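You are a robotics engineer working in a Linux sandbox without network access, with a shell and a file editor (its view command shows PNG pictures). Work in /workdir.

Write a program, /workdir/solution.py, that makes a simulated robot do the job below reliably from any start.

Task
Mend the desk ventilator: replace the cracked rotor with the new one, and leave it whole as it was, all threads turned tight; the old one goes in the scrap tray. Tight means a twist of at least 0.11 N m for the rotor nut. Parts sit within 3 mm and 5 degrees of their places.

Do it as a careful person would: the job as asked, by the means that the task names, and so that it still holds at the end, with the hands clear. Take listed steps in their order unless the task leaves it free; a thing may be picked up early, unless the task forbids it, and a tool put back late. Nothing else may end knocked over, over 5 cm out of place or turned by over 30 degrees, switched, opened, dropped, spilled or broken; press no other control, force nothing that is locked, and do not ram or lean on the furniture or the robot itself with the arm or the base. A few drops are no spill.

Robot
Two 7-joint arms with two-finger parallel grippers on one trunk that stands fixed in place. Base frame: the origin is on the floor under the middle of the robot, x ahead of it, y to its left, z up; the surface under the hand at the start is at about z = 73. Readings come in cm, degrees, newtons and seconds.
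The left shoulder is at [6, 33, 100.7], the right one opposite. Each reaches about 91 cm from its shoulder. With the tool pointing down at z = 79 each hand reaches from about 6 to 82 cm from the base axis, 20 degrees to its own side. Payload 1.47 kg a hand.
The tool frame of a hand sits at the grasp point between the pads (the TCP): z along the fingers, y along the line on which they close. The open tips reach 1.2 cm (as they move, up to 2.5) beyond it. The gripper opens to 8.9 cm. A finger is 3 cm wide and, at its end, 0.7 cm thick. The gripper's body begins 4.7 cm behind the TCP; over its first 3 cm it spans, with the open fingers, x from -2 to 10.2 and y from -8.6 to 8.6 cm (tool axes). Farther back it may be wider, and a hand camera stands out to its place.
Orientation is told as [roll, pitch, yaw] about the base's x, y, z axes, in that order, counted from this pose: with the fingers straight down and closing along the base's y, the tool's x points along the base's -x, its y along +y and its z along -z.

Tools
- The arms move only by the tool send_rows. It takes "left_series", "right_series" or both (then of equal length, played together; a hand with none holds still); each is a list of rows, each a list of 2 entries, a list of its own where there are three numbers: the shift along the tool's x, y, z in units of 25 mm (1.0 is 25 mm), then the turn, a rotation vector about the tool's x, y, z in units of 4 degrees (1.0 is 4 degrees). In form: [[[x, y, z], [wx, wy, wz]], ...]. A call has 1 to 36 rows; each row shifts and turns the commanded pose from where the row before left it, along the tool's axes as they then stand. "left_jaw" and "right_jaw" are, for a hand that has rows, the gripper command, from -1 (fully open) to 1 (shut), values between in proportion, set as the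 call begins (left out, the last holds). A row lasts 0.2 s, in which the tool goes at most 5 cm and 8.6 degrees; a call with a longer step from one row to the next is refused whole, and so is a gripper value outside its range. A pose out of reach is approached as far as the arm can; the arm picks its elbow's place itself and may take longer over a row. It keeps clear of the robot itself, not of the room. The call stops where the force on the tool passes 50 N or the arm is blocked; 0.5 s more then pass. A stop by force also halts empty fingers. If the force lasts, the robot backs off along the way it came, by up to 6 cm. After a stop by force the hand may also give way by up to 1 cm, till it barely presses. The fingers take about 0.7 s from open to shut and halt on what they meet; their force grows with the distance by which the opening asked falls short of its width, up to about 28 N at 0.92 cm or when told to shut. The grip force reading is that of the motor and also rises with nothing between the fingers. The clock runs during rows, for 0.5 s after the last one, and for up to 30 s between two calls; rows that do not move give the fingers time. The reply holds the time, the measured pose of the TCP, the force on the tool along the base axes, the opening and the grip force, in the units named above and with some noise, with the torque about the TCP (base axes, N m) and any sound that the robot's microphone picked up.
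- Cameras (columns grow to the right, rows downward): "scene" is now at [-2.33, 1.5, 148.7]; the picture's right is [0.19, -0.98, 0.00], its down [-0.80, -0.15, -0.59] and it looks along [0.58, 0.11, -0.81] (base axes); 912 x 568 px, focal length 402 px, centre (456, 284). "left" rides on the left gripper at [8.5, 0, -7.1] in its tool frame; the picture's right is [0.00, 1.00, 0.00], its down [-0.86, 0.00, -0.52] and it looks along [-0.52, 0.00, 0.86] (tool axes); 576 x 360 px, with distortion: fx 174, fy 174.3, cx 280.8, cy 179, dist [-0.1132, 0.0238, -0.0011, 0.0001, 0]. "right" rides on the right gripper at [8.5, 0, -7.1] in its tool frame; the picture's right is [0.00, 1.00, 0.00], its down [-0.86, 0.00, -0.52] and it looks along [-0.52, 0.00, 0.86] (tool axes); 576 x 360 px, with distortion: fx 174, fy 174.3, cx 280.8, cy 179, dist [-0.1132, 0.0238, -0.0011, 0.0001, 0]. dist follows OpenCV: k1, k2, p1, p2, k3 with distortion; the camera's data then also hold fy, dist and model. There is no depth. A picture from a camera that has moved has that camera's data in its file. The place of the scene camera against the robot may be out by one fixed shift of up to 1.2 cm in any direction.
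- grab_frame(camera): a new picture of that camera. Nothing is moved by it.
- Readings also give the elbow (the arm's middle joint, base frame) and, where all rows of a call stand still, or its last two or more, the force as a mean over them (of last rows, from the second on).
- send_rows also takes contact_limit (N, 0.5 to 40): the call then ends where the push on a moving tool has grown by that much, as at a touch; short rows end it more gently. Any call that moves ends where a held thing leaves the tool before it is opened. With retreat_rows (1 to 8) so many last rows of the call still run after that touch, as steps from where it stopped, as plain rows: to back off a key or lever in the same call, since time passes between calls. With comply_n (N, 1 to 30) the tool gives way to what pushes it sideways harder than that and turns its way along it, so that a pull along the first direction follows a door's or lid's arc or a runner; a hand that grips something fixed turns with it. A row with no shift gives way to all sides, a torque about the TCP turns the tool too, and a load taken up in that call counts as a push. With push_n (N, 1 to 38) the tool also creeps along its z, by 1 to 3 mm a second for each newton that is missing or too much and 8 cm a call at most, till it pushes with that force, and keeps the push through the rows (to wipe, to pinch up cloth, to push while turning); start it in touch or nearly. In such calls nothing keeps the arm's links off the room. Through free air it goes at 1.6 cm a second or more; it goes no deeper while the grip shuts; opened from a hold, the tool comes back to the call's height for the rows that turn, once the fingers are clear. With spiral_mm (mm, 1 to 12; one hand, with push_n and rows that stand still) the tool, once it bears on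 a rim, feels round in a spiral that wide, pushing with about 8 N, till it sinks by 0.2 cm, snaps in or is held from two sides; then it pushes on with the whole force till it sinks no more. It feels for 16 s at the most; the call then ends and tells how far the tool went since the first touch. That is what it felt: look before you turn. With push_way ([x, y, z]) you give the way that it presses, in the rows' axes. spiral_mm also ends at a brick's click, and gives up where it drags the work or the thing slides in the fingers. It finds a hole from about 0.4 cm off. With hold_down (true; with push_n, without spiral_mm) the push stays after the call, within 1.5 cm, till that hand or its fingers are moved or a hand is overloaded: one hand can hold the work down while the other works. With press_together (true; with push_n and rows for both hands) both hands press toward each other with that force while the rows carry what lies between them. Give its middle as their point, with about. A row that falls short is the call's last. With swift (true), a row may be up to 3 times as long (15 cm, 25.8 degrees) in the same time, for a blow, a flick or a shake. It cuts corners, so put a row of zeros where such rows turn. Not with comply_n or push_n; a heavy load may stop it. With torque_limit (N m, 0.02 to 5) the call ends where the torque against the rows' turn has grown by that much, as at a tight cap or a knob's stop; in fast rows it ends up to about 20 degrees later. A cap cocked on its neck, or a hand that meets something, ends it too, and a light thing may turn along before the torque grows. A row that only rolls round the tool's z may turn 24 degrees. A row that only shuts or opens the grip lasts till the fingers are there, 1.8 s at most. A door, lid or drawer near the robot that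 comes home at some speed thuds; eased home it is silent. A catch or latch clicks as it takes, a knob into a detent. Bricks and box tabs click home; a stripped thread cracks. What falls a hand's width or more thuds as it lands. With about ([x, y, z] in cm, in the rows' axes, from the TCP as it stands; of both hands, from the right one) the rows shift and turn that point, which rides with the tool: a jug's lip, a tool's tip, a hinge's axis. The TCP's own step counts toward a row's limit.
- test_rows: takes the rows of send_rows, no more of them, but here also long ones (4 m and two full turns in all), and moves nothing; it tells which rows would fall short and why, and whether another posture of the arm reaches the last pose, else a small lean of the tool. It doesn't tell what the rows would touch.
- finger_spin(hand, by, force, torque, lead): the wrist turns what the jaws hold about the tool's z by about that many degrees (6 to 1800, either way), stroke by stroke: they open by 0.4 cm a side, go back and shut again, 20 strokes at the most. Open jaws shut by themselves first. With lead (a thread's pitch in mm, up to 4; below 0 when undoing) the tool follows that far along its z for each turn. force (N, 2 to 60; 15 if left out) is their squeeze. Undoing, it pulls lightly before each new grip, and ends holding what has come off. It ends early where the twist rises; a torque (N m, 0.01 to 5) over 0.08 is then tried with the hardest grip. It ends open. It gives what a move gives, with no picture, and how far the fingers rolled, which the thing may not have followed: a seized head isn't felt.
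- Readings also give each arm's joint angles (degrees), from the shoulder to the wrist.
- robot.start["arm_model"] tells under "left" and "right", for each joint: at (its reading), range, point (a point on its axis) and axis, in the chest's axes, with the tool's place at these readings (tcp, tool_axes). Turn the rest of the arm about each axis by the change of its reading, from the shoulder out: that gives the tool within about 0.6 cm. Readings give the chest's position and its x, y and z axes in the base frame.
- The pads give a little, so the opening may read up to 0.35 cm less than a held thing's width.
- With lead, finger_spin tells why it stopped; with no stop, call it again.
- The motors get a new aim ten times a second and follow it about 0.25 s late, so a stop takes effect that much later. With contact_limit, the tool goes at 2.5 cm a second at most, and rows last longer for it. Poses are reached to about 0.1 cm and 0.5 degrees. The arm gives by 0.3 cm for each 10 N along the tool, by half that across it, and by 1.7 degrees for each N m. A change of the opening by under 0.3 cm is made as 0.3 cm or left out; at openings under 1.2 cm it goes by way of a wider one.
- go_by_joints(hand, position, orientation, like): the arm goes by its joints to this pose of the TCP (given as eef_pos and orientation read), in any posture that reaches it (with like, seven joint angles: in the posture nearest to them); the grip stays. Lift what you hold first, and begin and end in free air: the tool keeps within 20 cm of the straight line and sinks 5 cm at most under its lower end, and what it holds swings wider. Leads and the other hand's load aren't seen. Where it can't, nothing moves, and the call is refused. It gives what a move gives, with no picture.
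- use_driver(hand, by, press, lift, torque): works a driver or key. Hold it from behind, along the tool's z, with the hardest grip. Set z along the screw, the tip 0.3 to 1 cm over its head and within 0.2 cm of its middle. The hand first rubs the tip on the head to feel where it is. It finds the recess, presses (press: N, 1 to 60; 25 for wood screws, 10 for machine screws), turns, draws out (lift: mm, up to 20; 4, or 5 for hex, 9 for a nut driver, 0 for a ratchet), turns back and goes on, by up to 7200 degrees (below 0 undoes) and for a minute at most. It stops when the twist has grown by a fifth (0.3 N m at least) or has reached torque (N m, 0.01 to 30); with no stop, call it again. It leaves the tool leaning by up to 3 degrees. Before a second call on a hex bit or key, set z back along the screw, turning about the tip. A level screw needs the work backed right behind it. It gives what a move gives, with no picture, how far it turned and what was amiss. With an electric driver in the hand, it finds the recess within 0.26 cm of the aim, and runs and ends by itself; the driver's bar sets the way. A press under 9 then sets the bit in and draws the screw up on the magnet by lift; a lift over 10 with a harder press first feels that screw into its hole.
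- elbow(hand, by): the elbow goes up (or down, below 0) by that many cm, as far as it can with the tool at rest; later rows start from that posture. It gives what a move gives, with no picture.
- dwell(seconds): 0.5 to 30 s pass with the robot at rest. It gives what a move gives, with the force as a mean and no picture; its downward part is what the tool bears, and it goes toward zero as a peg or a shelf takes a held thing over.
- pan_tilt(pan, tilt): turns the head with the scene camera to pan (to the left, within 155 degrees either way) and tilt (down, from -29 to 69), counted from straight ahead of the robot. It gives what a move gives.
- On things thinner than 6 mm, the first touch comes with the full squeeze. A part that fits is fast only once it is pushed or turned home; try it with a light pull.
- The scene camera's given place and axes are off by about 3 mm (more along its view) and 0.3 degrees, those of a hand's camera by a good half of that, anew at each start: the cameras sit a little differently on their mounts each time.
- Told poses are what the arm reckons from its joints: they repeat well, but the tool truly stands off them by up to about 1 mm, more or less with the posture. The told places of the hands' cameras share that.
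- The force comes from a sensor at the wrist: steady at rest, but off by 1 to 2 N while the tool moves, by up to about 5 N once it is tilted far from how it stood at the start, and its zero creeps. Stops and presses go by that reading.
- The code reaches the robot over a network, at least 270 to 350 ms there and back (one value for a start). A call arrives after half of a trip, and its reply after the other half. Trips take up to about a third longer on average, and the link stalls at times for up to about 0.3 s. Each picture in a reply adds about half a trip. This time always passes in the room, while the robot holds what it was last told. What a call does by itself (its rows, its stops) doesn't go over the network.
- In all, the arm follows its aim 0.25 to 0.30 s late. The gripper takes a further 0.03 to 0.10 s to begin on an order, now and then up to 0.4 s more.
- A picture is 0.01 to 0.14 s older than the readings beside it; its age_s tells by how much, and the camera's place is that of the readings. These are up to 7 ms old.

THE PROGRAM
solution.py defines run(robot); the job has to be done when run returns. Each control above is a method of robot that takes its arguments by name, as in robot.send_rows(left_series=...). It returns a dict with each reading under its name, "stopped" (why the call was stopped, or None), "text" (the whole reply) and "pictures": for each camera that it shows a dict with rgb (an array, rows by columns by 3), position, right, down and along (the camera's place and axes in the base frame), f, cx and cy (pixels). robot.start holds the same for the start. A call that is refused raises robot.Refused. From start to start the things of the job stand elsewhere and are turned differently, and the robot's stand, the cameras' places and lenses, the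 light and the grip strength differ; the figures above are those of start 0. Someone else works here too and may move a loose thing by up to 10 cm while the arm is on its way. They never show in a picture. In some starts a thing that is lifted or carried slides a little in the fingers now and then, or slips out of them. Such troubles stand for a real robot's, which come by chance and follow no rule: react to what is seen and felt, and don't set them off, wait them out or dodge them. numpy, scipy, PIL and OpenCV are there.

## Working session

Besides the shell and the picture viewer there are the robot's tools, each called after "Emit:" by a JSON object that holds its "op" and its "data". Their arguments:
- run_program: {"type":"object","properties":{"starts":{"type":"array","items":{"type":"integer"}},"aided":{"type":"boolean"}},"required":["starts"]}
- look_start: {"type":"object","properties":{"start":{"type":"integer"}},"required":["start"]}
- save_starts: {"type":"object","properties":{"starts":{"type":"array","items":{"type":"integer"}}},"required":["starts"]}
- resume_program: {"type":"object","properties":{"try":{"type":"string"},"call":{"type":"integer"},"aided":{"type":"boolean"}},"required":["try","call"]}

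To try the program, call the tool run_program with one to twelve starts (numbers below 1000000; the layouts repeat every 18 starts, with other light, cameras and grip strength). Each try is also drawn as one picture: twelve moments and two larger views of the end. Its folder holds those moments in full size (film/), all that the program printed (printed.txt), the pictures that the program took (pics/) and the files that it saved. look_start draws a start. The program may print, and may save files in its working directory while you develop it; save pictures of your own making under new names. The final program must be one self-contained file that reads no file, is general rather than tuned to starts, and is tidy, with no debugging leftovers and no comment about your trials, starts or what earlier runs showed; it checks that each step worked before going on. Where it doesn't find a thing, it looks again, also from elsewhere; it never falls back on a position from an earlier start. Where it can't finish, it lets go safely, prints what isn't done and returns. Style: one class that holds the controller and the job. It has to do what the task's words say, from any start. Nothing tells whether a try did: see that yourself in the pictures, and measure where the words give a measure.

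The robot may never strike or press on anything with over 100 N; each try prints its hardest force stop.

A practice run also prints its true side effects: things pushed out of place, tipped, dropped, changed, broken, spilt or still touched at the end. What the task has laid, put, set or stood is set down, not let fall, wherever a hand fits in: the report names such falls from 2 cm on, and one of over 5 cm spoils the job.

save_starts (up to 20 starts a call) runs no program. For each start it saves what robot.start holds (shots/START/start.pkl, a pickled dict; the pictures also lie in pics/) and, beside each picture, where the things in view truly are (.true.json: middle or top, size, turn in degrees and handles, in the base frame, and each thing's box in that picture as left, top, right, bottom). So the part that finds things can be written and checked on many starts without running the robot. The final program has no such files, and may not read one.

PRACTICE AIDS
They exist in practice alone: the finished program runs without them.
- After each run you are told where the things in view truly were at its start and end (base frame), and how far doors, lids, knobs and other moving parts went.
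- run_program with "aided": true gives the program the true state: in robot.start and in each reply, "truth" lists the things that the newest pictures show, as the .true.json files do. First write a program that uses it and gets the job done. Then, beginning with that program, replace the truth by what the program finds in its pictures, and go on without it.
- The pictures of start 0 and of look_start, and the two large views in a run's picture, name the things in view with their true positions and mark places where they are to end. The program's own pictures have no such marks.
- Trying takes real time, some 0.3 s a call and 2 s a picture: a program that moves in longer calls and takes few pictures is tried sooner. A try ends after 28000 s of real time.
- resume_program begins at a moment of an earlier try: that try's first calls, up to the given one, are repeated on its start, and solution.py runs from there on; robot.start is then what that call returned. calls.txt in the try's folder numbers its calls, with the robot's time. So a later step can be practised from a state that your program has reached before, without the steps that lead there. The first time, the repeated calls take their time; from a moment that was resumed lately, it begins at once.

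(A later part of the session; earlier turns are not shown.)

```bash
cd /workdir && sed -n 1,420p solution.py
```

```text
"""Mend the desk ventilator: swap its cracked rotor for the new one.

Lengths are in cm and angles in degrees; places are in the robot's base frame.
A tool's yaw is the bearing from its camera to its fingers.
"""
from collections import namedtuple
from functools import partial

import cv2
import numpy as np
from scipy import ndimage
from scipy.optimize import least_squares
from scipy.spatial.transform import Rotation

TABLE = 73.0
CARRY = TABLE + 22.0        # tool height at which a held part clears the ventilator
LOW_CARRY = TABLE + 11.0    # and at which a small one clears the parts on the table
CLUTTER_HEIGHT = 10.5       # over the table, of the other things that stand on it
WALL = 50.0                 # how far to the left of the ventilator it stands
SIDE = {"left": 1, "right": -1}
OTHER = {"left": "right", "right": "left"}
SHOULDER = {"left": (6.0, 33.0), "right": (6.0, -33.0)}
REACH = {"left": (35.5, 66.5), "right": (32.5, 66.5)}       # any nearer, the left elbow meets the wall
REST = {"left": (44.0, 22.0, TABLE + 31.0), "right": (44.0, -42.0, TABLE + 31.0)}
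YAW = {"left": 270, "right": -270}      # with the camera on the hand's own side
PARKING = {"left": (-21, 6), "right": (-19, -27), "guard": (-24, -12)}      # from the ventilator
WORKSPACE = (50.0, -5.0), 50.0, 0.5     # middle, half width and cell of the table's chart
FINGERTIP = 2.5             # how far nearly shut fingers reach beyond the tool point
WRIST = 24.0                # how far the wrist lies behind the tool point
CAMERA_ASIDE = 8.5          # of a hand's camera from the tool's axis
STANDOFF = 8.3              # height of the tool over what its camera measures
ENTRY = 10.0                # how far a leaning tool comes and goes along its axis
LEANS = 0, 15, 25, 35, -15, -25, -35, -45
TIP_LEANS = -25, 50         # of the tool, where it takes and where it leaves a tumbled part
HANDOVER = np.array([49.0, -10.0, TABLE + 35.0])
UP, DOWN = (0, 0, 1), (0, 0, -1)
STILL = [[0, 0, 0], [0, 0, 0]]
TRIES = 8

# Corners of a hand in its tool's axes: fingertips, knuckles, body and camera.
HAND = np.array([(x, side * y, z) for side in (1, -1) for x, y, z in (
    (1.5, 3.5, 2.3), (-1.5, 3.5, 2.3), (0, 7, -4.5), (2, 5, -4.7), (-2, 5, -4.7), (3.7, 4.5, -12),
    (-3.7, 4.5, -12), (-6, 2, -7.5), (-6, 2, -11.5), (9, 2, -5.8), (10.2, 2, -8))])
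# Heights over the table, and the ventilator's radius at each.
OUTLINE = (2.0, 2.5, 7.5, 11.5, 14.5, 17.5, 19.0), (7.2, 5.0, 5.0, 10.1, 10.1, 2.0, -2.0)
RIM_HEIGHT, RIM_RADIUS = TABLE + 13.1, 10.1
PEG_RADIUS, LUG_RADIUS = 10.8, 2.0
RING_RADIUS, RING_SAG = 9.0, 11         # of the guard, and how far it droops when held by its ring
KNOB_TOP = TABLE + 17.4
TRAY_FLOOR, TRAY_RIM, TRAY_WIDTH = TABLE + 0.4, TABLE + 2.8, 18.0
HEAVY = 5.5                 # N: more than any part weighs, and less than the ventilator
NUT_PITCH = 1.0             # mm
NUT_TIGHT, NUT_HOME = 0.13, 0.18        # N m: tight with a margin, and firmly home

# area: what shows of its colour from above; width, play: the finger gap that holds it;
# grip, mark: heights of the tool point and of the sighted feature over its foot;
# seat: height of its foot when fitted; lead: how far it sinks into its seat;
# shape: the (bottom, top, radius) of each drum of a part small enough to tumble;
# tilt: the angle from upright at which it then lies on its side;
# lean: of the tool that holds it while it stands level.
Part = namedtuple("Part", "name hand colour area radius width grip mark seat lead shape tilt play lean",
                  defaults=((), 90, 0.45, 0))
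CLIPS = {hand: Part(f"{hand} clip", hand, "red", 9.5, 1.65, 2.2, 3.15, 0.75, TABLE + 13.1, 1.2,
                    ((0.0, 0.25, 1.65), (0.25, 1.4, 0.9), (1.4, 2.1, 1.15)), 108) for hand in SIDE}
NUT = Part("nut", "left", "teal", 9.0, 1.5, 2.95, 2.9, 1.35, TABLE + 12.0, 1.0, ((0.0, 2.0, 1.5),))
GUARD = Part("guard", "left", "teal", 15.5, 9.6, 4.1, 6.05, 4.35, TABLE + 12.5, 0.6)
GUARD_RING = GUARD._replace(width=1.5, grip=6.25)
OLD_ROTOR = Part("old rotor", "left", "brown", 95.0, 7.8, 3.35, 4.2, 2.8, TABLE + 9.2, 3.8)
NEW_ROTOR = OLD_ROTOR._replace(name="new rotor", colour="blue")
LOOKALIKE = {"left clip": CLIPS["right"], "right clip": CLIPS["left"], "nut": GUARD}

# How a loose part is reached, where it lies, how high its foot is and where its top points.
Find = namedtuple("Find", "hand yaw lean place foot top", defaults=(TABLE, UP))


class VentilatorMender:
    """Finds the parts in the pictures, moves the arms and does the job."""

    def __init__(self, robot):
        self.robot = robot
        self.state = robot.start
        self.yaw = dict.fromkeys(SIDE)          # unwrapped; None while the posture is unknown
        self.aim = dict.fromkeys(SIDE)          # the axes each tool is meant to have
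        self.held = dict.fromkeys(SIDE)
        self.pressing = dict.fromkeys(SIDE, False)
        self.camera_shift = {hand: np.zeros(3) for hand in SIDE}
        self.peg_shift = {hand: np.zeros(2) for hand in SIDE}
        self.head = None
        self.view = None                        # the picture of the latest measurement
        self.chart = None                       # how much bare table lies round each spot
        self.clutter = None                     # and how far each is from tall things
        self.centre = None                      # the ventilator's axis
        self.bearing = None                     # from its axis to its left peg
        self.places = {}                        # where parts were last known to be
        self.slipped = set()                    # names of parts that have left the fingers unasked
        self.misses = []                        # the poses of the tools at each setback

    # ---------------------------------------------------------------- the job

    def run(self):
        steps = [
            ("find the ventilator", self.find_ventilator),
            ("take the left clip off", partial(self.take_clip_off, "left")),
            ("take the right clip off", partial(self.take_clip_off, "right")),
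            ("take the guard off", self.take_guard_off),
            ("unscrew the nut", self.unscrew_nut),
            ("put the old rotor in the scrap tray", self.scrap_old_rotor),
            ("fit the new rotor", self.fit_new_rotor),
            ("screw the nut on tight", self.fit_nut),
            ("fit the guard", self.fit_guard),
            ("fit the left clip", partial(self.fit_clip, "left")),
            ("fit the right clip", partial(self.fit_clip, "right")),
        ]
        while steps and self.attempt(*steps[0]):
            steps.pop(0)
        self.let_go()
        print("Not done: " + "; ".join(name for name, _ in steps) if steps else "Done.")

    def attempt(self, name, step):
        """Run a step; after a setback, free the hands and begin it again."""
        for _ in range(TRIES):
            try:
                step()
                return True
            except (RuntimeError, self.robot.Refused) as trouble:
                print(f"Setback in '{name}': {trouble}")
                self.misses += map(self.pose, SIDE)
                self.let_go()
        return False

    def let_go(self):
        """Set down what is carried, release what is not, and draw both hands back."""
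        for hand in sorted(SIDE, key=lambda hand: self.held[hand] is not None):
            unload = [self.park, self.rest, self.park] if self.held[hand] else []
            for action in unload + [self.withdraw, self.rest]:
                try:
                    action(hand)
                except (RuntimeError, self.robot.Refused) as trouble:
                    print(f"Setback in clearing the {hand} hand: {trouble}")

    def find_ventilator(self):
        for hand in SIDE:
            self.swing(hand, YAW[hand])
        for picture in self.look_around():
            self.centre = self.see_part(picture, WORKSPACE[0], GUARD, GUARD.seat, within=32.0)
            if self.centre is not None:
                break
        else:
            raise RuntimeError("the ventilator is not in sight")
        self.rest("right")
        self.survey()
        views = self.calibrate("left", self.centre, RIM_HEIGHT, self.see_rim)
        self.rest("left")
        clip = CLIPS["right"]
        see_clip = partial(self.see_part, part=clip, foot=clip.seat, within=2.5)
        high = clip.seat + 2.8      # to see the clip against the table
        views += self.calibrate("right", self.peg("right"), high, see_clip)
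        self.rest("right")
        self.chart_clutter(views + [self.scene()])

    def take_clip_off(self, hand):
        clip = CLIPS[hand]
        self.survey()
        self.rest("left")
        self.hold_ventilator(OTHER[hand])
        place = self.sight(hand, clip, self.peg(hand), clip.seat, YAW[hand], within=1.5)
        if place is not None:
            if clip.name not in self.places:
                self.peg_shift[hand] += place - self.peg(hand)
            self.grip(hand, clip, place, clip.seat)
            self.take(hand, clip, guided=2.5)
        self.rest(OTHER[hand])
        self.put_aside(clip)

    def take_guard_off(self):
        self.survey()
        place = self.sight("left", GUARD, self.centre, GUARD.seat, YAW["left"], within=1.5)
        if place is not None:
            self.grip("left", GUARD, place, GUARD.seat)
            self.take("left", GUARD, guided=1.5)
        self.put_aside(GUARD)

    def unscrew_nut(self):
        self.survey()
        if self.on_shaft(NUT):
            fell_back = NUT.name in self.slipped
            self.grip("left", NUT, self.centre, NUT.seat + 0.3 * fell_back)
            if fell_back:       # it jams on the thread's first turn unless it is run on a little
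                self.call("finger_spin", hand="left", by=360, lead=NUT_PITCH, force=20, torque=0.07)
            self.spin(-1, "come off", force=25)
            self.take("left", NUT, guided=1.0)
        self.put_aside(NUT)

    def scrap_old_rotor(self):
        self.survey()
        on_shaft = OLD_ROTOR.name not in self.places or self.on_shaft(OLD_ROTOR)
        tray, holds_rotor = self.find_tray()
        if holds_rotor:
            return
        place, foot = (self.centre, OLD_ROTOR.seat) if on_shaft else (self.make_ready(OLD_ROTOR), TABLE)
        lean = self.lean_for(tray)
        rotor = self.with_lean(OLD_ROTOR, lean)
        self.travel("left", place, self.toward_shoulder("left", place), lean)
        self.grip("left", rotor, place, foot)
        self.take("left", rotor, guided=4.5)
        way = tray - self.centre
        clear = self.centre + way * min(1.0, 21.0 / np.linalg.norm(way))
        self.travel("left", clear, self.toward_shoulder("left", tray), lean)
        self.set_down("left", tray, TRAY_FLOOR)
        if not self.look_into_tray(tray)[1]:
            raise RuntimeError("the old rotor does not lie in the tray")

    def fit_new_rotor(self):
        self.survey()
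        self.pick_up(NEW_ROTOR)
        self.insert(NEW_ROTOR, self.centre, NEW_ROTOR.seat + 1.0, spiral=4)
        self.release("left")
        self.survey()
        if not self.on_shaft(NEW_ROTOR):
            raise RuntimeError("the new rotor is not on the shaft")

    def fit_nut(self):
        self.survey()
        if self.on_shaft(NUT):
            self.grip("left", NUT, self.centre, NUT.seat + 0.3)
        else:
            if NUT.name in self.slipped:
                self.make_ready(NUT)
                self.survey()
                if not self.on_shaft(NEW_ROTOR):
                    self.fit_new_rotor()
            self.pick_up(NUT)
            self.insert(NUT, self.centre, NUT.seat + 0.8, spiral=3)
        self.spin(1, "twist", force=20, torque=0.07)
        self.release("left")
        self.survey()
        if not self.on_shaft(NUT):
            raise RuntimeError("the nut is not on the shaft")
        self.tighten_nut()

    def tighten_nut(self):
        """Turn in small steps and read the twist at rest, bearing down so that the ventilator stays put."""
        self.send("left", [STILL] * 4)
        zero = self.state["left_wrist_torque"][2]
        self.grip("left", NUT, self.centre, NUT.seat)
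        self.yaw["left"] = None
        self.press("left", 16)
        tight_steps = 0
        for _ in range(16):
            self.send("left", [[[0, 0, 0], [0, 0, 0.4]]] * 2 + [STILL] * 3, push_n=16)
            twist = self.state["left_wrist_torque"][2] - zero
            tight_steps += twist >= NUT_TIGHT
            if twist >= NUT_HOME or tight_steps == 6:
                self.release("left")
                return
        raise RuntimeError("the nut is not tight yet")

    def fit_guard(self):
        self.survey()
        self.pick_up(GUARD)
        self.insert(GUARD, self.centre, GUARD.seat + 0.3, spiral=3)
        self.release("left")
        self.survey()
        if self.sight("left", GUARD, self.centre, GUARD.seat, YAW["left"], within=0.4) is None:
            raise RuntimeError("the guard sits askew")

    def fit_clip(self, hand):
        clip = CLIPS[hand]
        self.survey()
        self.rest("left")
        if np.linalg.norm(self.places[clip.name] - self.peg(hand)) < 5.0:
            self.take_clip_off(hand)
        self.pick_up(clip)
        self.travel(hand, self.peg(hand), YAW[hand])
        self.hold_ventilator(OTHER[hand])
        self.insert(clip, self.peg(hand), clip.seat + 0.9, spiral=5)
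        for force in (20, 29, 38):
            if "snap" not in self.state["text"]:
                self.press(hand, force)
        if "snap" not in self.state["text"]:
            raise RuntimeError("the clip did not snap home")
        self.release(hand)
        self.rest(OTHER[hand])
        if self.sight(hand, clip, self.peg(hand), clip.seat, YAW[hand], within=1.0) is None:
            raise RuntimeError("the clip is not on its peg")
        self.rest(hand)

    # ---------------------------------------------------------------- handling

    def hold_ventilator(self, hand):
        """Press on the guard's knob with shut fingers, leaning away from the other hand."""
        self.rise(hand)
        self.jaw(hand, 0)
        axes = self.axes(225 * SIDE[hand], 25, 125 * SIDE[hand])
        point = np.append(self.centre, KNOB_TOP) - FINGERTIP * axes[:, 2]
        self.move(hand, point + [0, 0, 6], axes)
        self.move(hand, point + [0, 0, 1.5], axes)
        self.touch(hand, point[2] - 0.8)
        self.press(hand, 30, hold_down=True)

    def press(self, hand, force, **options):
        """Push straight down, giving way to the sides."""
        self.pressing[hand] = force > 1
        self.send(hand, [STILL] * 15, push_n=force, push_way=(-self.pose(hand)[1][2]).tolist(),
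                  comply_n=1, **options)

    def ease(self, hand):
        if self.pressing[hand]:
            self.press(hand, 1)

    def grip(self, hand, part, place, foot):
        point = np.append(place, foot + part.grip)
        self.jaw(hand, part.width + part.play + 1.55)
        self.settle(hand, point - 2.5 * self.aim[hand][:, 2])
        self.move(hand, point, step=0.5, contact_limit=6)
        if self.state["stopped"]:
            if np.linalg.norm(self.pose(hand)[0] - point) > 1.3:
                raise RuntimeError(f"the fingers met something beside the {part.name}")
            self.back_off(hand, 0.25)
            for gap in np.arange(part.width + part.play + 0.3, part.width - part.play - 0.7, -0.5):
                self.jaw(hand, gap)     # by steps, since the fingers lengthen as they shut
            self.check_grip(hand, part)
        self.jaw(hand, 0)
        self.check_grip(hand, part)

    def check_grip(self, hand, part):
        self.places[part.name] = self.pose(hand)[0][:2]
        if abs(self.state[hand + "_finger_gap"] - part.width) > part.play:
            self.held[hand] = None
            self.slipped.add(part.name)
            raise RuntimeError(f"the {part.name} is not in the fingers")

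    def take(self, hand, part, guided=0.0):
        """Lift a gripped part, slowly as far as its seat guides it; once free, it counts as carried."""
        if guided:
            self.held[hand] = None
            try:
                self.shift(hand, guided, step=max(0.2, guided / 12))
            finally:
                self.check_grip(hand, part)
            if self.state[hand + "_force"][2] < -HEAVY:
                self.shift(hand, -guided, step=0.15)
                raise RuntimeError(f"the {part.name} holds fast to the ventilator")
        self.held[hand] = part
        self.rise(hand, self.carrying_height(hand, self.places[part.name]))

    def pick_up(self, part):
        self.grip(part.hand, part, self.make_ready(part), TABLE)
        self.take(part.hand, part)

    def put_aside(self, part):
        """Park a part just taken off. Of those that have fallen, a small one may stay where it stands."""
        if not self.held[part.hand]:
            (self.make_ready if part.shape else self.pick_up)(part)
        self.park(part.hand)
        self.rest("right")

    def park(self, hand, place=None, yaw=None):
        part = self.held[hand]
        if part:
            if place is None:
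                self.rise(hand)
                place = self.free_place(hand, part)
            self.travel(hand, place, *self.stance(part, place, [hand], [part.lean], yaw)[1:])
            self.set_down(hand, place, TABLE)

    def set_down(self, hand, place, floor):
        part = self.held[hand]
        height = floor + part.grip
        self.move(hand, (*place, min(height + 8.0, self.pose(hand)[0][2])))
        self.move(hand, (*place, height + 2.0), step=0.5, contact_limit=6)
        if not self.state["stopped"]:
            self.touch(hand, height - 2.0)
        if self.pose(hand)[0][2] > height + 1.5:
            raise RuntimeError(f"something is in the way of the {part.name}")
        self.release(hand)

    def insert(self, part, place, entered, spiral):
        """Lower a held part onto its seat and feel for the way in until its foot is below `entered`."""
        hand = part.hand
        self.travel(hand, place, YAW[hand])
        self.settle(hand, (*place, part.seat + part.lead + part.grip + 1.2))
        self.touch(hand, part.seat + part.grip - 1.0)
        for feels_left in (2, 1, 0):
            if self.pose(hand)[0][2] - part.grip < entered:
                break
            if not feels_left:
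                self.take(hand, part, guided=0.8)
                raise RuntimeError(f"the {part.name} does not go onto its seat")
            self.pressing[hand] = True
            self.send(hand, [STILL] * 5, push_n=5, spiral_mm=spiral)
            self.ease(hand)
        self.held[hand] = None

    def spin(self, way, sign, **options):
        """Turn the nut on (way 1) or off (way -1) until the reply holds `sign`."""
        self.ease("left")
        self.yaw["left"] = None
        for _ in range(5):
            self.call("finger_spin", hand="left", by=1800 * way, lead=NUT_PITCH * way, **options)
            if sign in (self.state["stopped"] or ""):
                return
        raise RuntimeError("the nut does not run along its thread")

    def release(self, hand):
        """Open the fingers a little, unless they stand wide and slack, and draw them back."""
        self.held[hand] = None
        self.ease(hand)
        gap = self.state[hand + "_finger_gap"]
        if gap < 5.0 or self.state[hand + "_grip_force"] > 3.0:
            self.jaw(hand, min(gap + 1.6, 8.8))
        self.back_off(hand, 3.0)

    def withdraw(self, hand):
        if self.held[hand]:
            self.touch(hand, TABLE)
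        if not self.at_rest(hand):
            self.release(hand)

    # ---------------------------------------------------------------- parts that have strayed
```

```bash
cd /workdir && sed -n 420,820p solution.py
```

```text
    # ---------------------------------------------------------------- parts that have strayed

    def make_ready(self, part):
        """Hover over a loose part and return its place; if it has strayed or tumbled, put it right first."""
        sought, leans = part, LEANS
        for _ in range(10):
            find = self.find_loose(sought, leans)
            upright = find.top[2] > 0.5
            sought, leans = part._replace(hand="right") if part.shape and not upright else part, [0]
            if not upright:
                (self.move_tumbled if part.shape else self.turn_over)(sought, find)
            elif find.lean or find.foot > TABLE or find.hand != part.hand:
                self.fetch(self.with_lean(self.any_way_up(part), find.lean), find)
            else:
                return find.place
        raise RuntimeError(f"the {part.name} cannot be stood up")

    def fetch(self, part, find):
        """Park a part that lies in an awkward place; a small one goes straight to a spot chosen beforehand."""
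        self.rest(OTHER[find.hand])
        goal = (self.free_place(find.hand, part), find.yaw) if part.shape else ()
        self.collect(part, find)
        self.park(find.hand, *goal)

    def collect(self, part, find):
        """Take a part, coming along the tool's axis."""
        hand, yaw, lean, place, foot, _ = find
        place = self.aside(part, place, yaw, lean)
        entry = np.append(place, foot + part.grip) - ENTRY * self.axes(yaw, lean)[:, 2]
        self.travel(hand, entry[:2], yaw, lean)
        self.approach(hand, np.minimum(entry, (*entry[:2], CARRY + 2)))
        self.grip(hand, part, place, foot)
        self.take(hand, part, guided=0.8)

    def move_tumbled(self, part, find):
        """The left hand passes a tumbled part on; the right one, which has room to lean, stands it up."""
        hand = find.hand
        wanted = find.yaw if abs(find.top[2]) > 0.5 else self.bearing_of(-find.top)
        find = find._replace(yaw=self.stance(part, find.place, [hand], [0], wanted)[1])
        if hand == "left":
            self.fetch(self.any_way_up(part), find)
            return
        place = self.free_place(hand, part, room=11.0)
        across = self.toward_shoulder(hand, place) - 80
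        self.collect(self.any_way_up(part), find)
        self.travel(hand, place, across + 180 * (self.between(find.yaw, wanted) > 90))
        self.set_down(hand, place, TABLE)
        for _ in range(3):
            find = self.inspect(part, place, hand, across, self.look_down(part, place, hand, across))
            if find is None or find.top[2] > 0.5:
                break
            askew = 0 if find.top[2] < -0.5 else (self.bearing_of(-find.top) - across + 180) % 360 - 180
            if abs(askew) > 25:
                break
            place = find.place
            self.tip(hand, part, place, across + askew)
        self.rest(hand)

    def tip(self, hand, part, place, yaw):
        """Grip a part leaning one way and set it down leaning the other: it settles on its next face."""
        part = self.with_lean(self.any_way_up(part), TIP_LEANS[0])
        before, after = (place - 2.0 * self.axes(yaw, lean)[:2, 2] for lean in TIP_LEANS)
        self.travel(hand, before, yaw, TIP_LEANS[0])
        self.grip(hand, part, before, TABLE)
        self.held[hand] = part
        self.shift(hand, 2.5, step=1.0)
        self.move(hand, (*after, self.pose(hand)[0][2]), self.axes(yaw, TIP_LEANS[1]))
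        self.set_down(hand, after, TABLE)
        self.rise(hand)

    def turn_over(self, part, find):
        """Pass a wide part that lies upside down to the other hand, fingers to fingers, and park it."""
        giver, taker, side = find.hand, OTHER[find.hand], SIDE[find.hand]
        aside, sag, pinched = (RING_RADIUS, RING_SAG, GUARD_RING) if part == GUARD else (0, 0, part)
        self.swing(taker, -90 * side)
        self.travel(giver, find.place - (aside, 0), 90 * side)
        self.grip(giver, pinched, find.place - (aside, 0), TABLE)
        self.take(giver, pinched)
        self.rest(giver)
        self.move(giver, HANDOVER + (0, 4 * side, 0), self.axes((90 + sag) * side, 90))
        point = self.pose(giver)[0] + (aside, -side * (pinched.grip + 1.35), 0)
        self.aim[taker] = self.axes(-90 * side, 90)
        self.move(taker, point - (0, side * ENTRY, 0), self.aim[taker])
        self.grip(taker, part, point[:2], point[2] - part.grip)
        self.held[taker] = part
        self.release(giver)
        self.back_off(giver, ENTRY)
        self.rest(giver)
        self.rest(taker)
        self.park(taker)

    def lay_flat(self, part, guess):
        """Park a wide part if it leans against the ventilator; return its place."""
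        self.rest("right")
        yaw = self.bearing_of(guess - self.centre) % 360
        stations = guess + [(10, -8), (10, -1)] @ self.heading(np.array([yaw, yaw + 90]))
        mark = self.triangulate(part, guess, TABLE + 6.0, stations, yaw, lean=15)
        if mark is None or mark[2] < TABLE + part.mark + 2.0:
            return guess
        yaw = self.bearing_of(mark[:2] - self.centre) % 360
        steepness = min((mark[2] - TABLE) / np.hypot(part.radius, part.mark), 0.995)
        lean = np.degrees(np.arcsin(steepness) - np.arctan2(part.mark, part.radius))
        point = mark - (part.grip - part.mark) * self.axes(yaw, lean)[:, 2]
        self.fetch(part, Find("left", yaw, lean, point[:2], point[2] - part.grip))
        return self.places[part.name]

    def bare_shaft(self):
        """Park whichever rotor is on the shaft; return whether there was one."""
        self.survey()
        for rotor in filter(self.on_shaft, (OLD_ROTOR, NEW_ROTOR)):
            self.grip("left", rotor, self.centre, rotor.seat)
            self.take("left", rotor, guided=4.5)
            self.park("left")
            return True
        return False

    @staticmethod
    def any_way_up(part):
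        return part._replace(width=2.6, play=1.1, grip=2.9) if part.shape else part

    @staticmethod
    def with_lean(part, lean):
        """A part as a leaning tool holds it: higher up, by as much as the fingers' lowest corner dips."""
        dip = FINGERTIP * (np.cos(np.radians(lean)) - 1) + 1.5 * abs(np.sin(np.radians(lean)))
        return part._replace(grip=part.grip + dip, lean=0 if part.shape else lean)

    # ---------------------------------------------------------------- looking

    def picture(self, camera):
        picture = dict(self.robot.grab_frame(camera=camera)["pictures"][camera])
        if camera in SIDE:
            picture["position"] = picture["position"] + self.pose(camera)[1] @ self.camera_shift[camera]
        picture["rgb"] = self.balanced(np.float32(picture["rgb"]))
        return picture

    def scene(self, pan=5, tilt=52):
        if self.head != (pan, tilt):
            self.call("pan_tilt", pan=pan, tilt=tilt)
            self.head = pan, tilt
        return self.picture("scene")

    def chart_table(self, picture, part, unseen_is_bare):
        """Chart the table that is bare but for this part."""
        grid = self.grid(*WORKSPACE)
        rgb = self.plan(picture, grid, TABLE)
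        away = np.linalg.norm(grid - self.places[part.name], axis=-1)
        coloured = self.mask(rgb, part.colour)
        own = ndimage.binary_propagation(coloured & (away < 1.5), mask=coloured & (away < 4.5))
        bare = self.mask(rgb, "table") | ndimage.binary_dilation(own)
        self.chart = self.depth_within(ndimage.binary_closing(np.where(rgb.any(axis=-1), bare, unseen_is_bare)))

    def chart_clutter(self, pictures):
        """Chart the wide patches round the ventilator over which no low line of sight reaches the table."""
        grid = self.grid(*WORKSPACE)
        tall = (np.linalg.norm(grid - self.centre, axis=-1) > RIM_RADIUS) & (grid[..., 0] > self.centre[0] - 35.0)
        for rgb in (self.plan(picture, grid, TABLE + height) for picture in pictures for height in (0, 3.5, 7)):
            tall &= ~ndimage.binary_opening(self.mask(rgb, "table") & ~self.mask(rgb, "teal"), iterations=4)
        self.clutter = self.depth_within(~ndimage.grey_opening(tall, size=25))

    @staticmethod
    def depth_within(free):
        return (ndimage.distance_transform_edt(free) - ndimage.distance_transform_edt(~free)) * WORKSPACE[2]

    @staticmethod
    def read(chart, places):
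        middle, half, cell = WORKSPACE
        return ndimage.map_coordinates(chart, np.moveaxis(places - middle + half, -1, 0) / cell, order=1, cval=half)

    def look_around(self):
        """Pictures of the table from ever more viewpoints."""
        yield self.scene()
        for hand in SIDE:
            self.rest(hand)
        for pan in (30, -25, 5):
            yield self.scene(pan)
        middle = WORKSPACE[0] if self.centre is None else self.centre
        for hand, aside in (("left", (6, 16)), ("right", (4, -14)), ("left", (-19, 0)), ("right", (-19, -32))):
            self.rest(OTHER[hand])
            self.travel(hand, np.add(middle, aside), YAW[hand])
            yield self.picture(hand)

    def measure(self, hand, guess, height, yaw, see):
        """Hover over a feature until `see` finds it right under the tool; return its place."""
        self.travel(hand, guess, yaw, stay_low=height + STANDOFF > CARRY - 2.0)
        self.jaw(hand, 6.0)
        for _ in range(4):
            self.approach(hand, (*guess, height + STANDOFF))
            self.view = self.picture(hand)
            place = see(self.view, guess)
            if place is None or np.linalg.norm(place - guess) < 0.6:
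                return place
            if np.linalg.norm(place - guess) > 3.0:
                self.travel(hand, place, yaw)
            guess = place
        return None

    def calibrate(self, hand, guess, height, see):
        """Learn how far a camera is off its told place from two opposite views of a feature; return these."""
        places, frames, views = [], [], []
        for yaw in (90 * SIDE[hand], YAW[hand]):
            places.append(self.measure(hand, guess, height, yaw, see))
            frames.append(self.pose(hand)[1][:2, :2])
            views.append(self.view)
        if any(place is None for place in places):
            raise RuntimeError(f"the {hand} camera does not see the ventilator")
        shift = np.linalg.solve(frames[0] - frames[1], places[1] - places[0])
        if np.linalg.norm(shift) > 1.0:
            raise RuntimeError(f"the two views of the {hand} camera disagree")
        self.camera_shift[hand][:2] += shift
        return views

    def survey(self):
        """Measure where the ventilator stands and how it is turned."""
        for aside in ((0, 0), (-7, 0), (0, 7)):
            centre = self.measure("left", self.centre + aside, RIM_HEIGHT, YAW["left"], self.see_rim)
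            if centre is not None:
                self.centre, self.bearing = centre, self.see_lug(self.view, centre)
                return
        raise RuntimeError("the ventilator's rim is not in sight")

    def on_shaft(self, part):
        """Whether the picture of the latest survey shows this part on the ventilator's axis."""
        return self.see_part(self.view, self.centre, part, part.seat, 0.6 + part.radius / 5) is not None

    def sight(self, hand, part, guess, foot, yaw, within):
        see = partial(self.see_handle, part=part, foot=foot, within=within)
        return self.measure(hand, guess, foot + part.mark, yaw, see)

    def look_from(self, hand, station, yaw, lean, gap):
        """A picture from carrying height; a station too near the shoulder is moved ahead."""
        ahead, aside = station - WRIST * self.axes(yaw, lean)[:2, 2] - SHOULDER[hand]
        least = np.sqrt(max(0.0, (REACH[hand][0] + 1.5) ** 2 - aside ** 2))
        self.travel(hand, station + (max(0.0, least - ahead), 0), yaw, lean)
        self.jaw(hand, gap)
        return self.picture(hand)

    def look_down(self, part, place, hand, yaw, lean=0):
        """A picture of a part on the table from high above it."""
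        aside = ENTRY * np.sin(np.radians(lean)) if lean else CAMERA_ASIDE - part.radius / 2 * (not part.shape)
        station = place + aside * self.heading(yaw)
        station[1] = min(station[1], max(place[1], self.centre[1] + WALL - 12.0))
        self.rest(OTHER[hand])
        return self.look_from(hand, station, yaw, lean, gap=6.0)

    def examine(self, part, guess, leans):
        """Tell how a part seen on the table lies and how it is best reached; None if it is not there."""
        self.chart = None
        for _ in range(3):
            hand, yaw, lean = self.stance(part, guess, SIDE, leans)
            overhead = self.look_down(part, guess, hand, yaw, lean)
            place = self.see_handle(overhead, guess, part, TABLE, within=12.0)
            if place is None:
                return None
            if np.linalg.norm(place - guess) < 2.0:
                break
            guess = place
        self.places[part.name] = place
        if part.shape:
            self.chart_table(overhead, part, unseen_is_bare=True)
            _, yaw, lean = self.stance(part, place, [hand], leans)
        return Find(hand, yaw, lean, place) if lean else self.inspect(part, place, hand, yaw, overhead)

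    def inspect(self, part, guess, hand, yaw, overhead):
        """Hover close over a part and tell how it lies; None if it is not there."""
        place = self.sight(hand, part, guess, TABLE, yaw, within=12.0)
        if place is None:
            return None
        if not (part.shape or part.name in self.slipped):
            return Find(hand, yaw, 0, place)
        see = self.see_lie if part.shape else self.see_face
        return Find(hand, yaw, 0, *see((overhead, self.view), place, part))

    def find_loose(self, part, leans):
        """Look for a part all over the table, and then on the ventilator."""
        for picture in self.look_around():
            seen = self.see_part(picture, self.places.get(part.name, self.centre), part, TABLE, within=45.0)
            if seen is None:
                continue
            if self.among_blades(picture, seen, part):
                self.put_aside(NEW_ROTOR)
            if not part.shape and np.linalg.norm(seen - self.centre) < RIM_RADIUS + part.radius + 2.0:
                seen = self.lay_flat(part, seen)
            find = self.examine(part, seen, leans)
            if find:
                return find
        self.rest("right")
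        mark = self.triangulate(part, self.centre, part.seat, self.centre + [(0, 0), (-6, 0)], YAW["left"])
        sunk = mark is None or mark[2] < NUT.seat - 0.7
        if sunk and part.seat <= NUT.seat and part.name in self.slipped and self.bare_shaft():
            return self.find_loose(part, leans)
        if mark is None or np.linalg.norm(mark[:2] - self.centre) > 13.0:
            raise RuntimeError(f"the {part.name} is nowhere to be seen")
        self.places[part.name] = mark[:2]
        hand = min(SIDE, key=lambda hand: self.strain(hand, mark[:2]) + 0.5 * (hand != part.hand))
        along_radius = 90 + (SIDE[hand] * self.bearing_of(mark[:2] - self.centre) - 90) % 180
        return Find(hand, SIDE[hand] * along_radius, 0, mark[:2], mark[2] - part.mark)

    def triangulate(self, part, guess, foot, stations, yaw, lean=0.0):
        """Where a part's sighted feature is, from pictures taken with the left tool at two stations."""
        pictures = [self.look_from("left", station, yaw, lean, gap=8.8) for station in stations]
        return self.see_mark(pictures, guess, part, foot)

    def find_tray(self):
        """Return the tray's place and whether the old rotor lies in it."""
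        for picture in self.look_around():
            seen = self.see_tray(picture, self.centre + (5, 15), within=35.0)
            if seen is not None:
                self.rest("right")
                tray, holds_rotor = self.look_into_tray(seen)
                if tray is not None:
                    return tray, holds_rotor
        raise RuntimeError("the scrap tray is nowhere to be seen")

    def look_into_tray(self, guess):
        lean, yaw = self.lean_for(guess), self.toward_shoulder("left", guess)
        self.travel("left", guess + (2 + 14 * np.sin(np.radians(lean))) * self.heading(yaw), yaw, lean)
        picture = self.picture("left")
        tray = self.see_tray(picture, guess, within=11.0)
        return tray, tray is not None and self.see_part(picture, tray, OLD_ROTOR, TRAY_FLOOR, 2.5) is not None

    def free_place(self, hand, part, room=6.0):
        """The free spot of table nearest to where this part is best kept."""
        if self.pose(hand)[0][0] < self.centre[0] - 8.0:
            self.rest(hand)     # from there the arm would hide the table
        self.chart_table(self.scene(), part, unseen_is_bare=False)
        grid = self.grid(*WORKSPACE)
        liked = self.centre + PARKING.get(part.name, PARKING[part.hand])
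        lack = (np.maximum(0, max(room, part.radius + 2.5) - self.chart)
                + np.maximum(0, 20.5 + part.radius / 4 - np.linalg.norm(grid - self.centre, axis=-1))
                + np.maximum(0, grid[..., 1] - self.centre[1] - 28)
                + np.maximum(self.strain(hand, grid, 2.5), self.strain(part.hand, grid, 2.5)))
        cost = 20 * lack + np.linalg.norm((grid - liked) * (2.5, 1), axis=-1)
        return grid[np.unravel_index(cost.argmin(), cost.shape)]

    # ---------------------------------------------------------------- pictures

    @staticmethod
    def balanced(rgb):
        """Balance the colours on the table: the common hue that is a step greener than another common one, grey."""
        light = np.log(cv2.blur(rgb, (5, 5)) + 8)
        hues, bins = light[..., ::2] - light[..., 1:2], np.arange(-1.0, 1.0, 0.02)
        counts = ndimage.gaussian_filter(np.histogram2d(*hues.reshape(-1, 2).T, bins)[0], 2)
        pairs = counts[:-9, :-9] * counts[9:, 9:]
        off = hues - bins[list(np.unravel_index(pairs.argmax(), pairs.shape))]
        table = (abs(off.mean(axis=-1)) < 0.09) & (np.ptp(off, axis=-1) < 0.3)
        return rgb * np.float32([60, 75, 60]) / np.median(rgb[table], axis=0)

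    @staticmethod
    def grid(middle, half, cell):
        steps = np.arange(-half, half + cell / 2, cell)
        return np.stack(np.meshgrid(steps, steps, indexing="ij"), axis=-1) + middle

    @staticmethod
    def plan(picture, grid, height):
        """The picture's colours at these places of a level plane; black where it shows none."""
        rays = np.dstack([grid, np.full(grid.shape[:2], height)]) - picture["position"]
        depth = np.maximum(rays @ picture["along"], 1.0)
        x, y = rays @ picture["right"] / depth, rays @ picture["down"] / depth
        k1, k2, p1, p2, k3 = picture.get("dist", np.zeros(5))
        r2 = x * x + y * y
        radial = 1 + r2 * (k1 + r2 * (k2 + r2 * k3))
        u = (x * radial + 2 * p1 * x * y + p2 * (r2 + 2 * x * x)) * picture["f"] + picture["cx"]
        v = (y * radial + 2 * p2 * x * y + p1 * (r2 + 2 * y * y)) * picture.get("fy", picture["f"]) + picture["cy"]
        return cv2.remap(picture["rgb"], np.float32(u), np.float32(v), cv2.INTER_LINEAR)

    @staticmethod
    def apparent(picture, points, height):
        """Where the lines of sight to these points cross a level plane."""
        rays = points - picture["position"]
        return (picture["position"] + rays * (height - picture["position"][2]) / rays[..., 2:])[..., :2]

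    @staticmethod
    def mask(rgb, colour):
        rgb = cv2.blur(rgb, (3, 3))
        red, green, blue = np.moveaxis(np.log(rgb + 8), -1, 0)
        greenness = green - (red + blue) / 2
        if colour == "table":
            return (greenness > 0.1) & (abs(red - blue) < 0.35) & (green > red)
        if colour == "teal":
            under_glare = (rgb[..., 1:].min(axis=-1) - rgb[..., 0] > 24) & (blue - green < 0.1)
            return ((green - red > 0.55) & (blue - red > 0.35) & (blue - green < 0.2)) | under_glare
        if colour == "red":
            return red - green > 0.5
        if colour == "blue":
            return (blue - red > 0.4) & (blue - green > 0.25)
        if colour == "brown":
            return (red - blue > 0.22) & (red - green > -0.08) & (red - green < 0.25)
        return (greenness < 0.1) & (rgb.min(axis=-1) < 80) & (rgb.max(axis=-1) > 0)

    def see_part(self, picture, guess, part, foot, within):
        """The middle of the patch nearest to the guess that has the part's colour and size."""
        cell, height = max(0.05, within / 200), foot + part.mark
        grid = self.grid(guess, within + part.radius + 2.0, cell)
        coloured = np.float32(self.mask(self.plan(picture, grid, height), part.colour))
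        smoothed = cv2.GaussianBlur(coloured, (0, 0), part.radius / 30 / cell) > 0.5
        labels, _ = ndimage.label(ndimage.binary_fill_holes(smoothed))
        areas = np.bincount(labels.ravel()) * cell ** 2
        twin = LOOKALIKE.get(part.name)
        found = []
        for label in np.flatnonzero((areas > 0.4 * part.area) & (areas < 2.2 * part.area)):
            patch = grid[labels == label]
```

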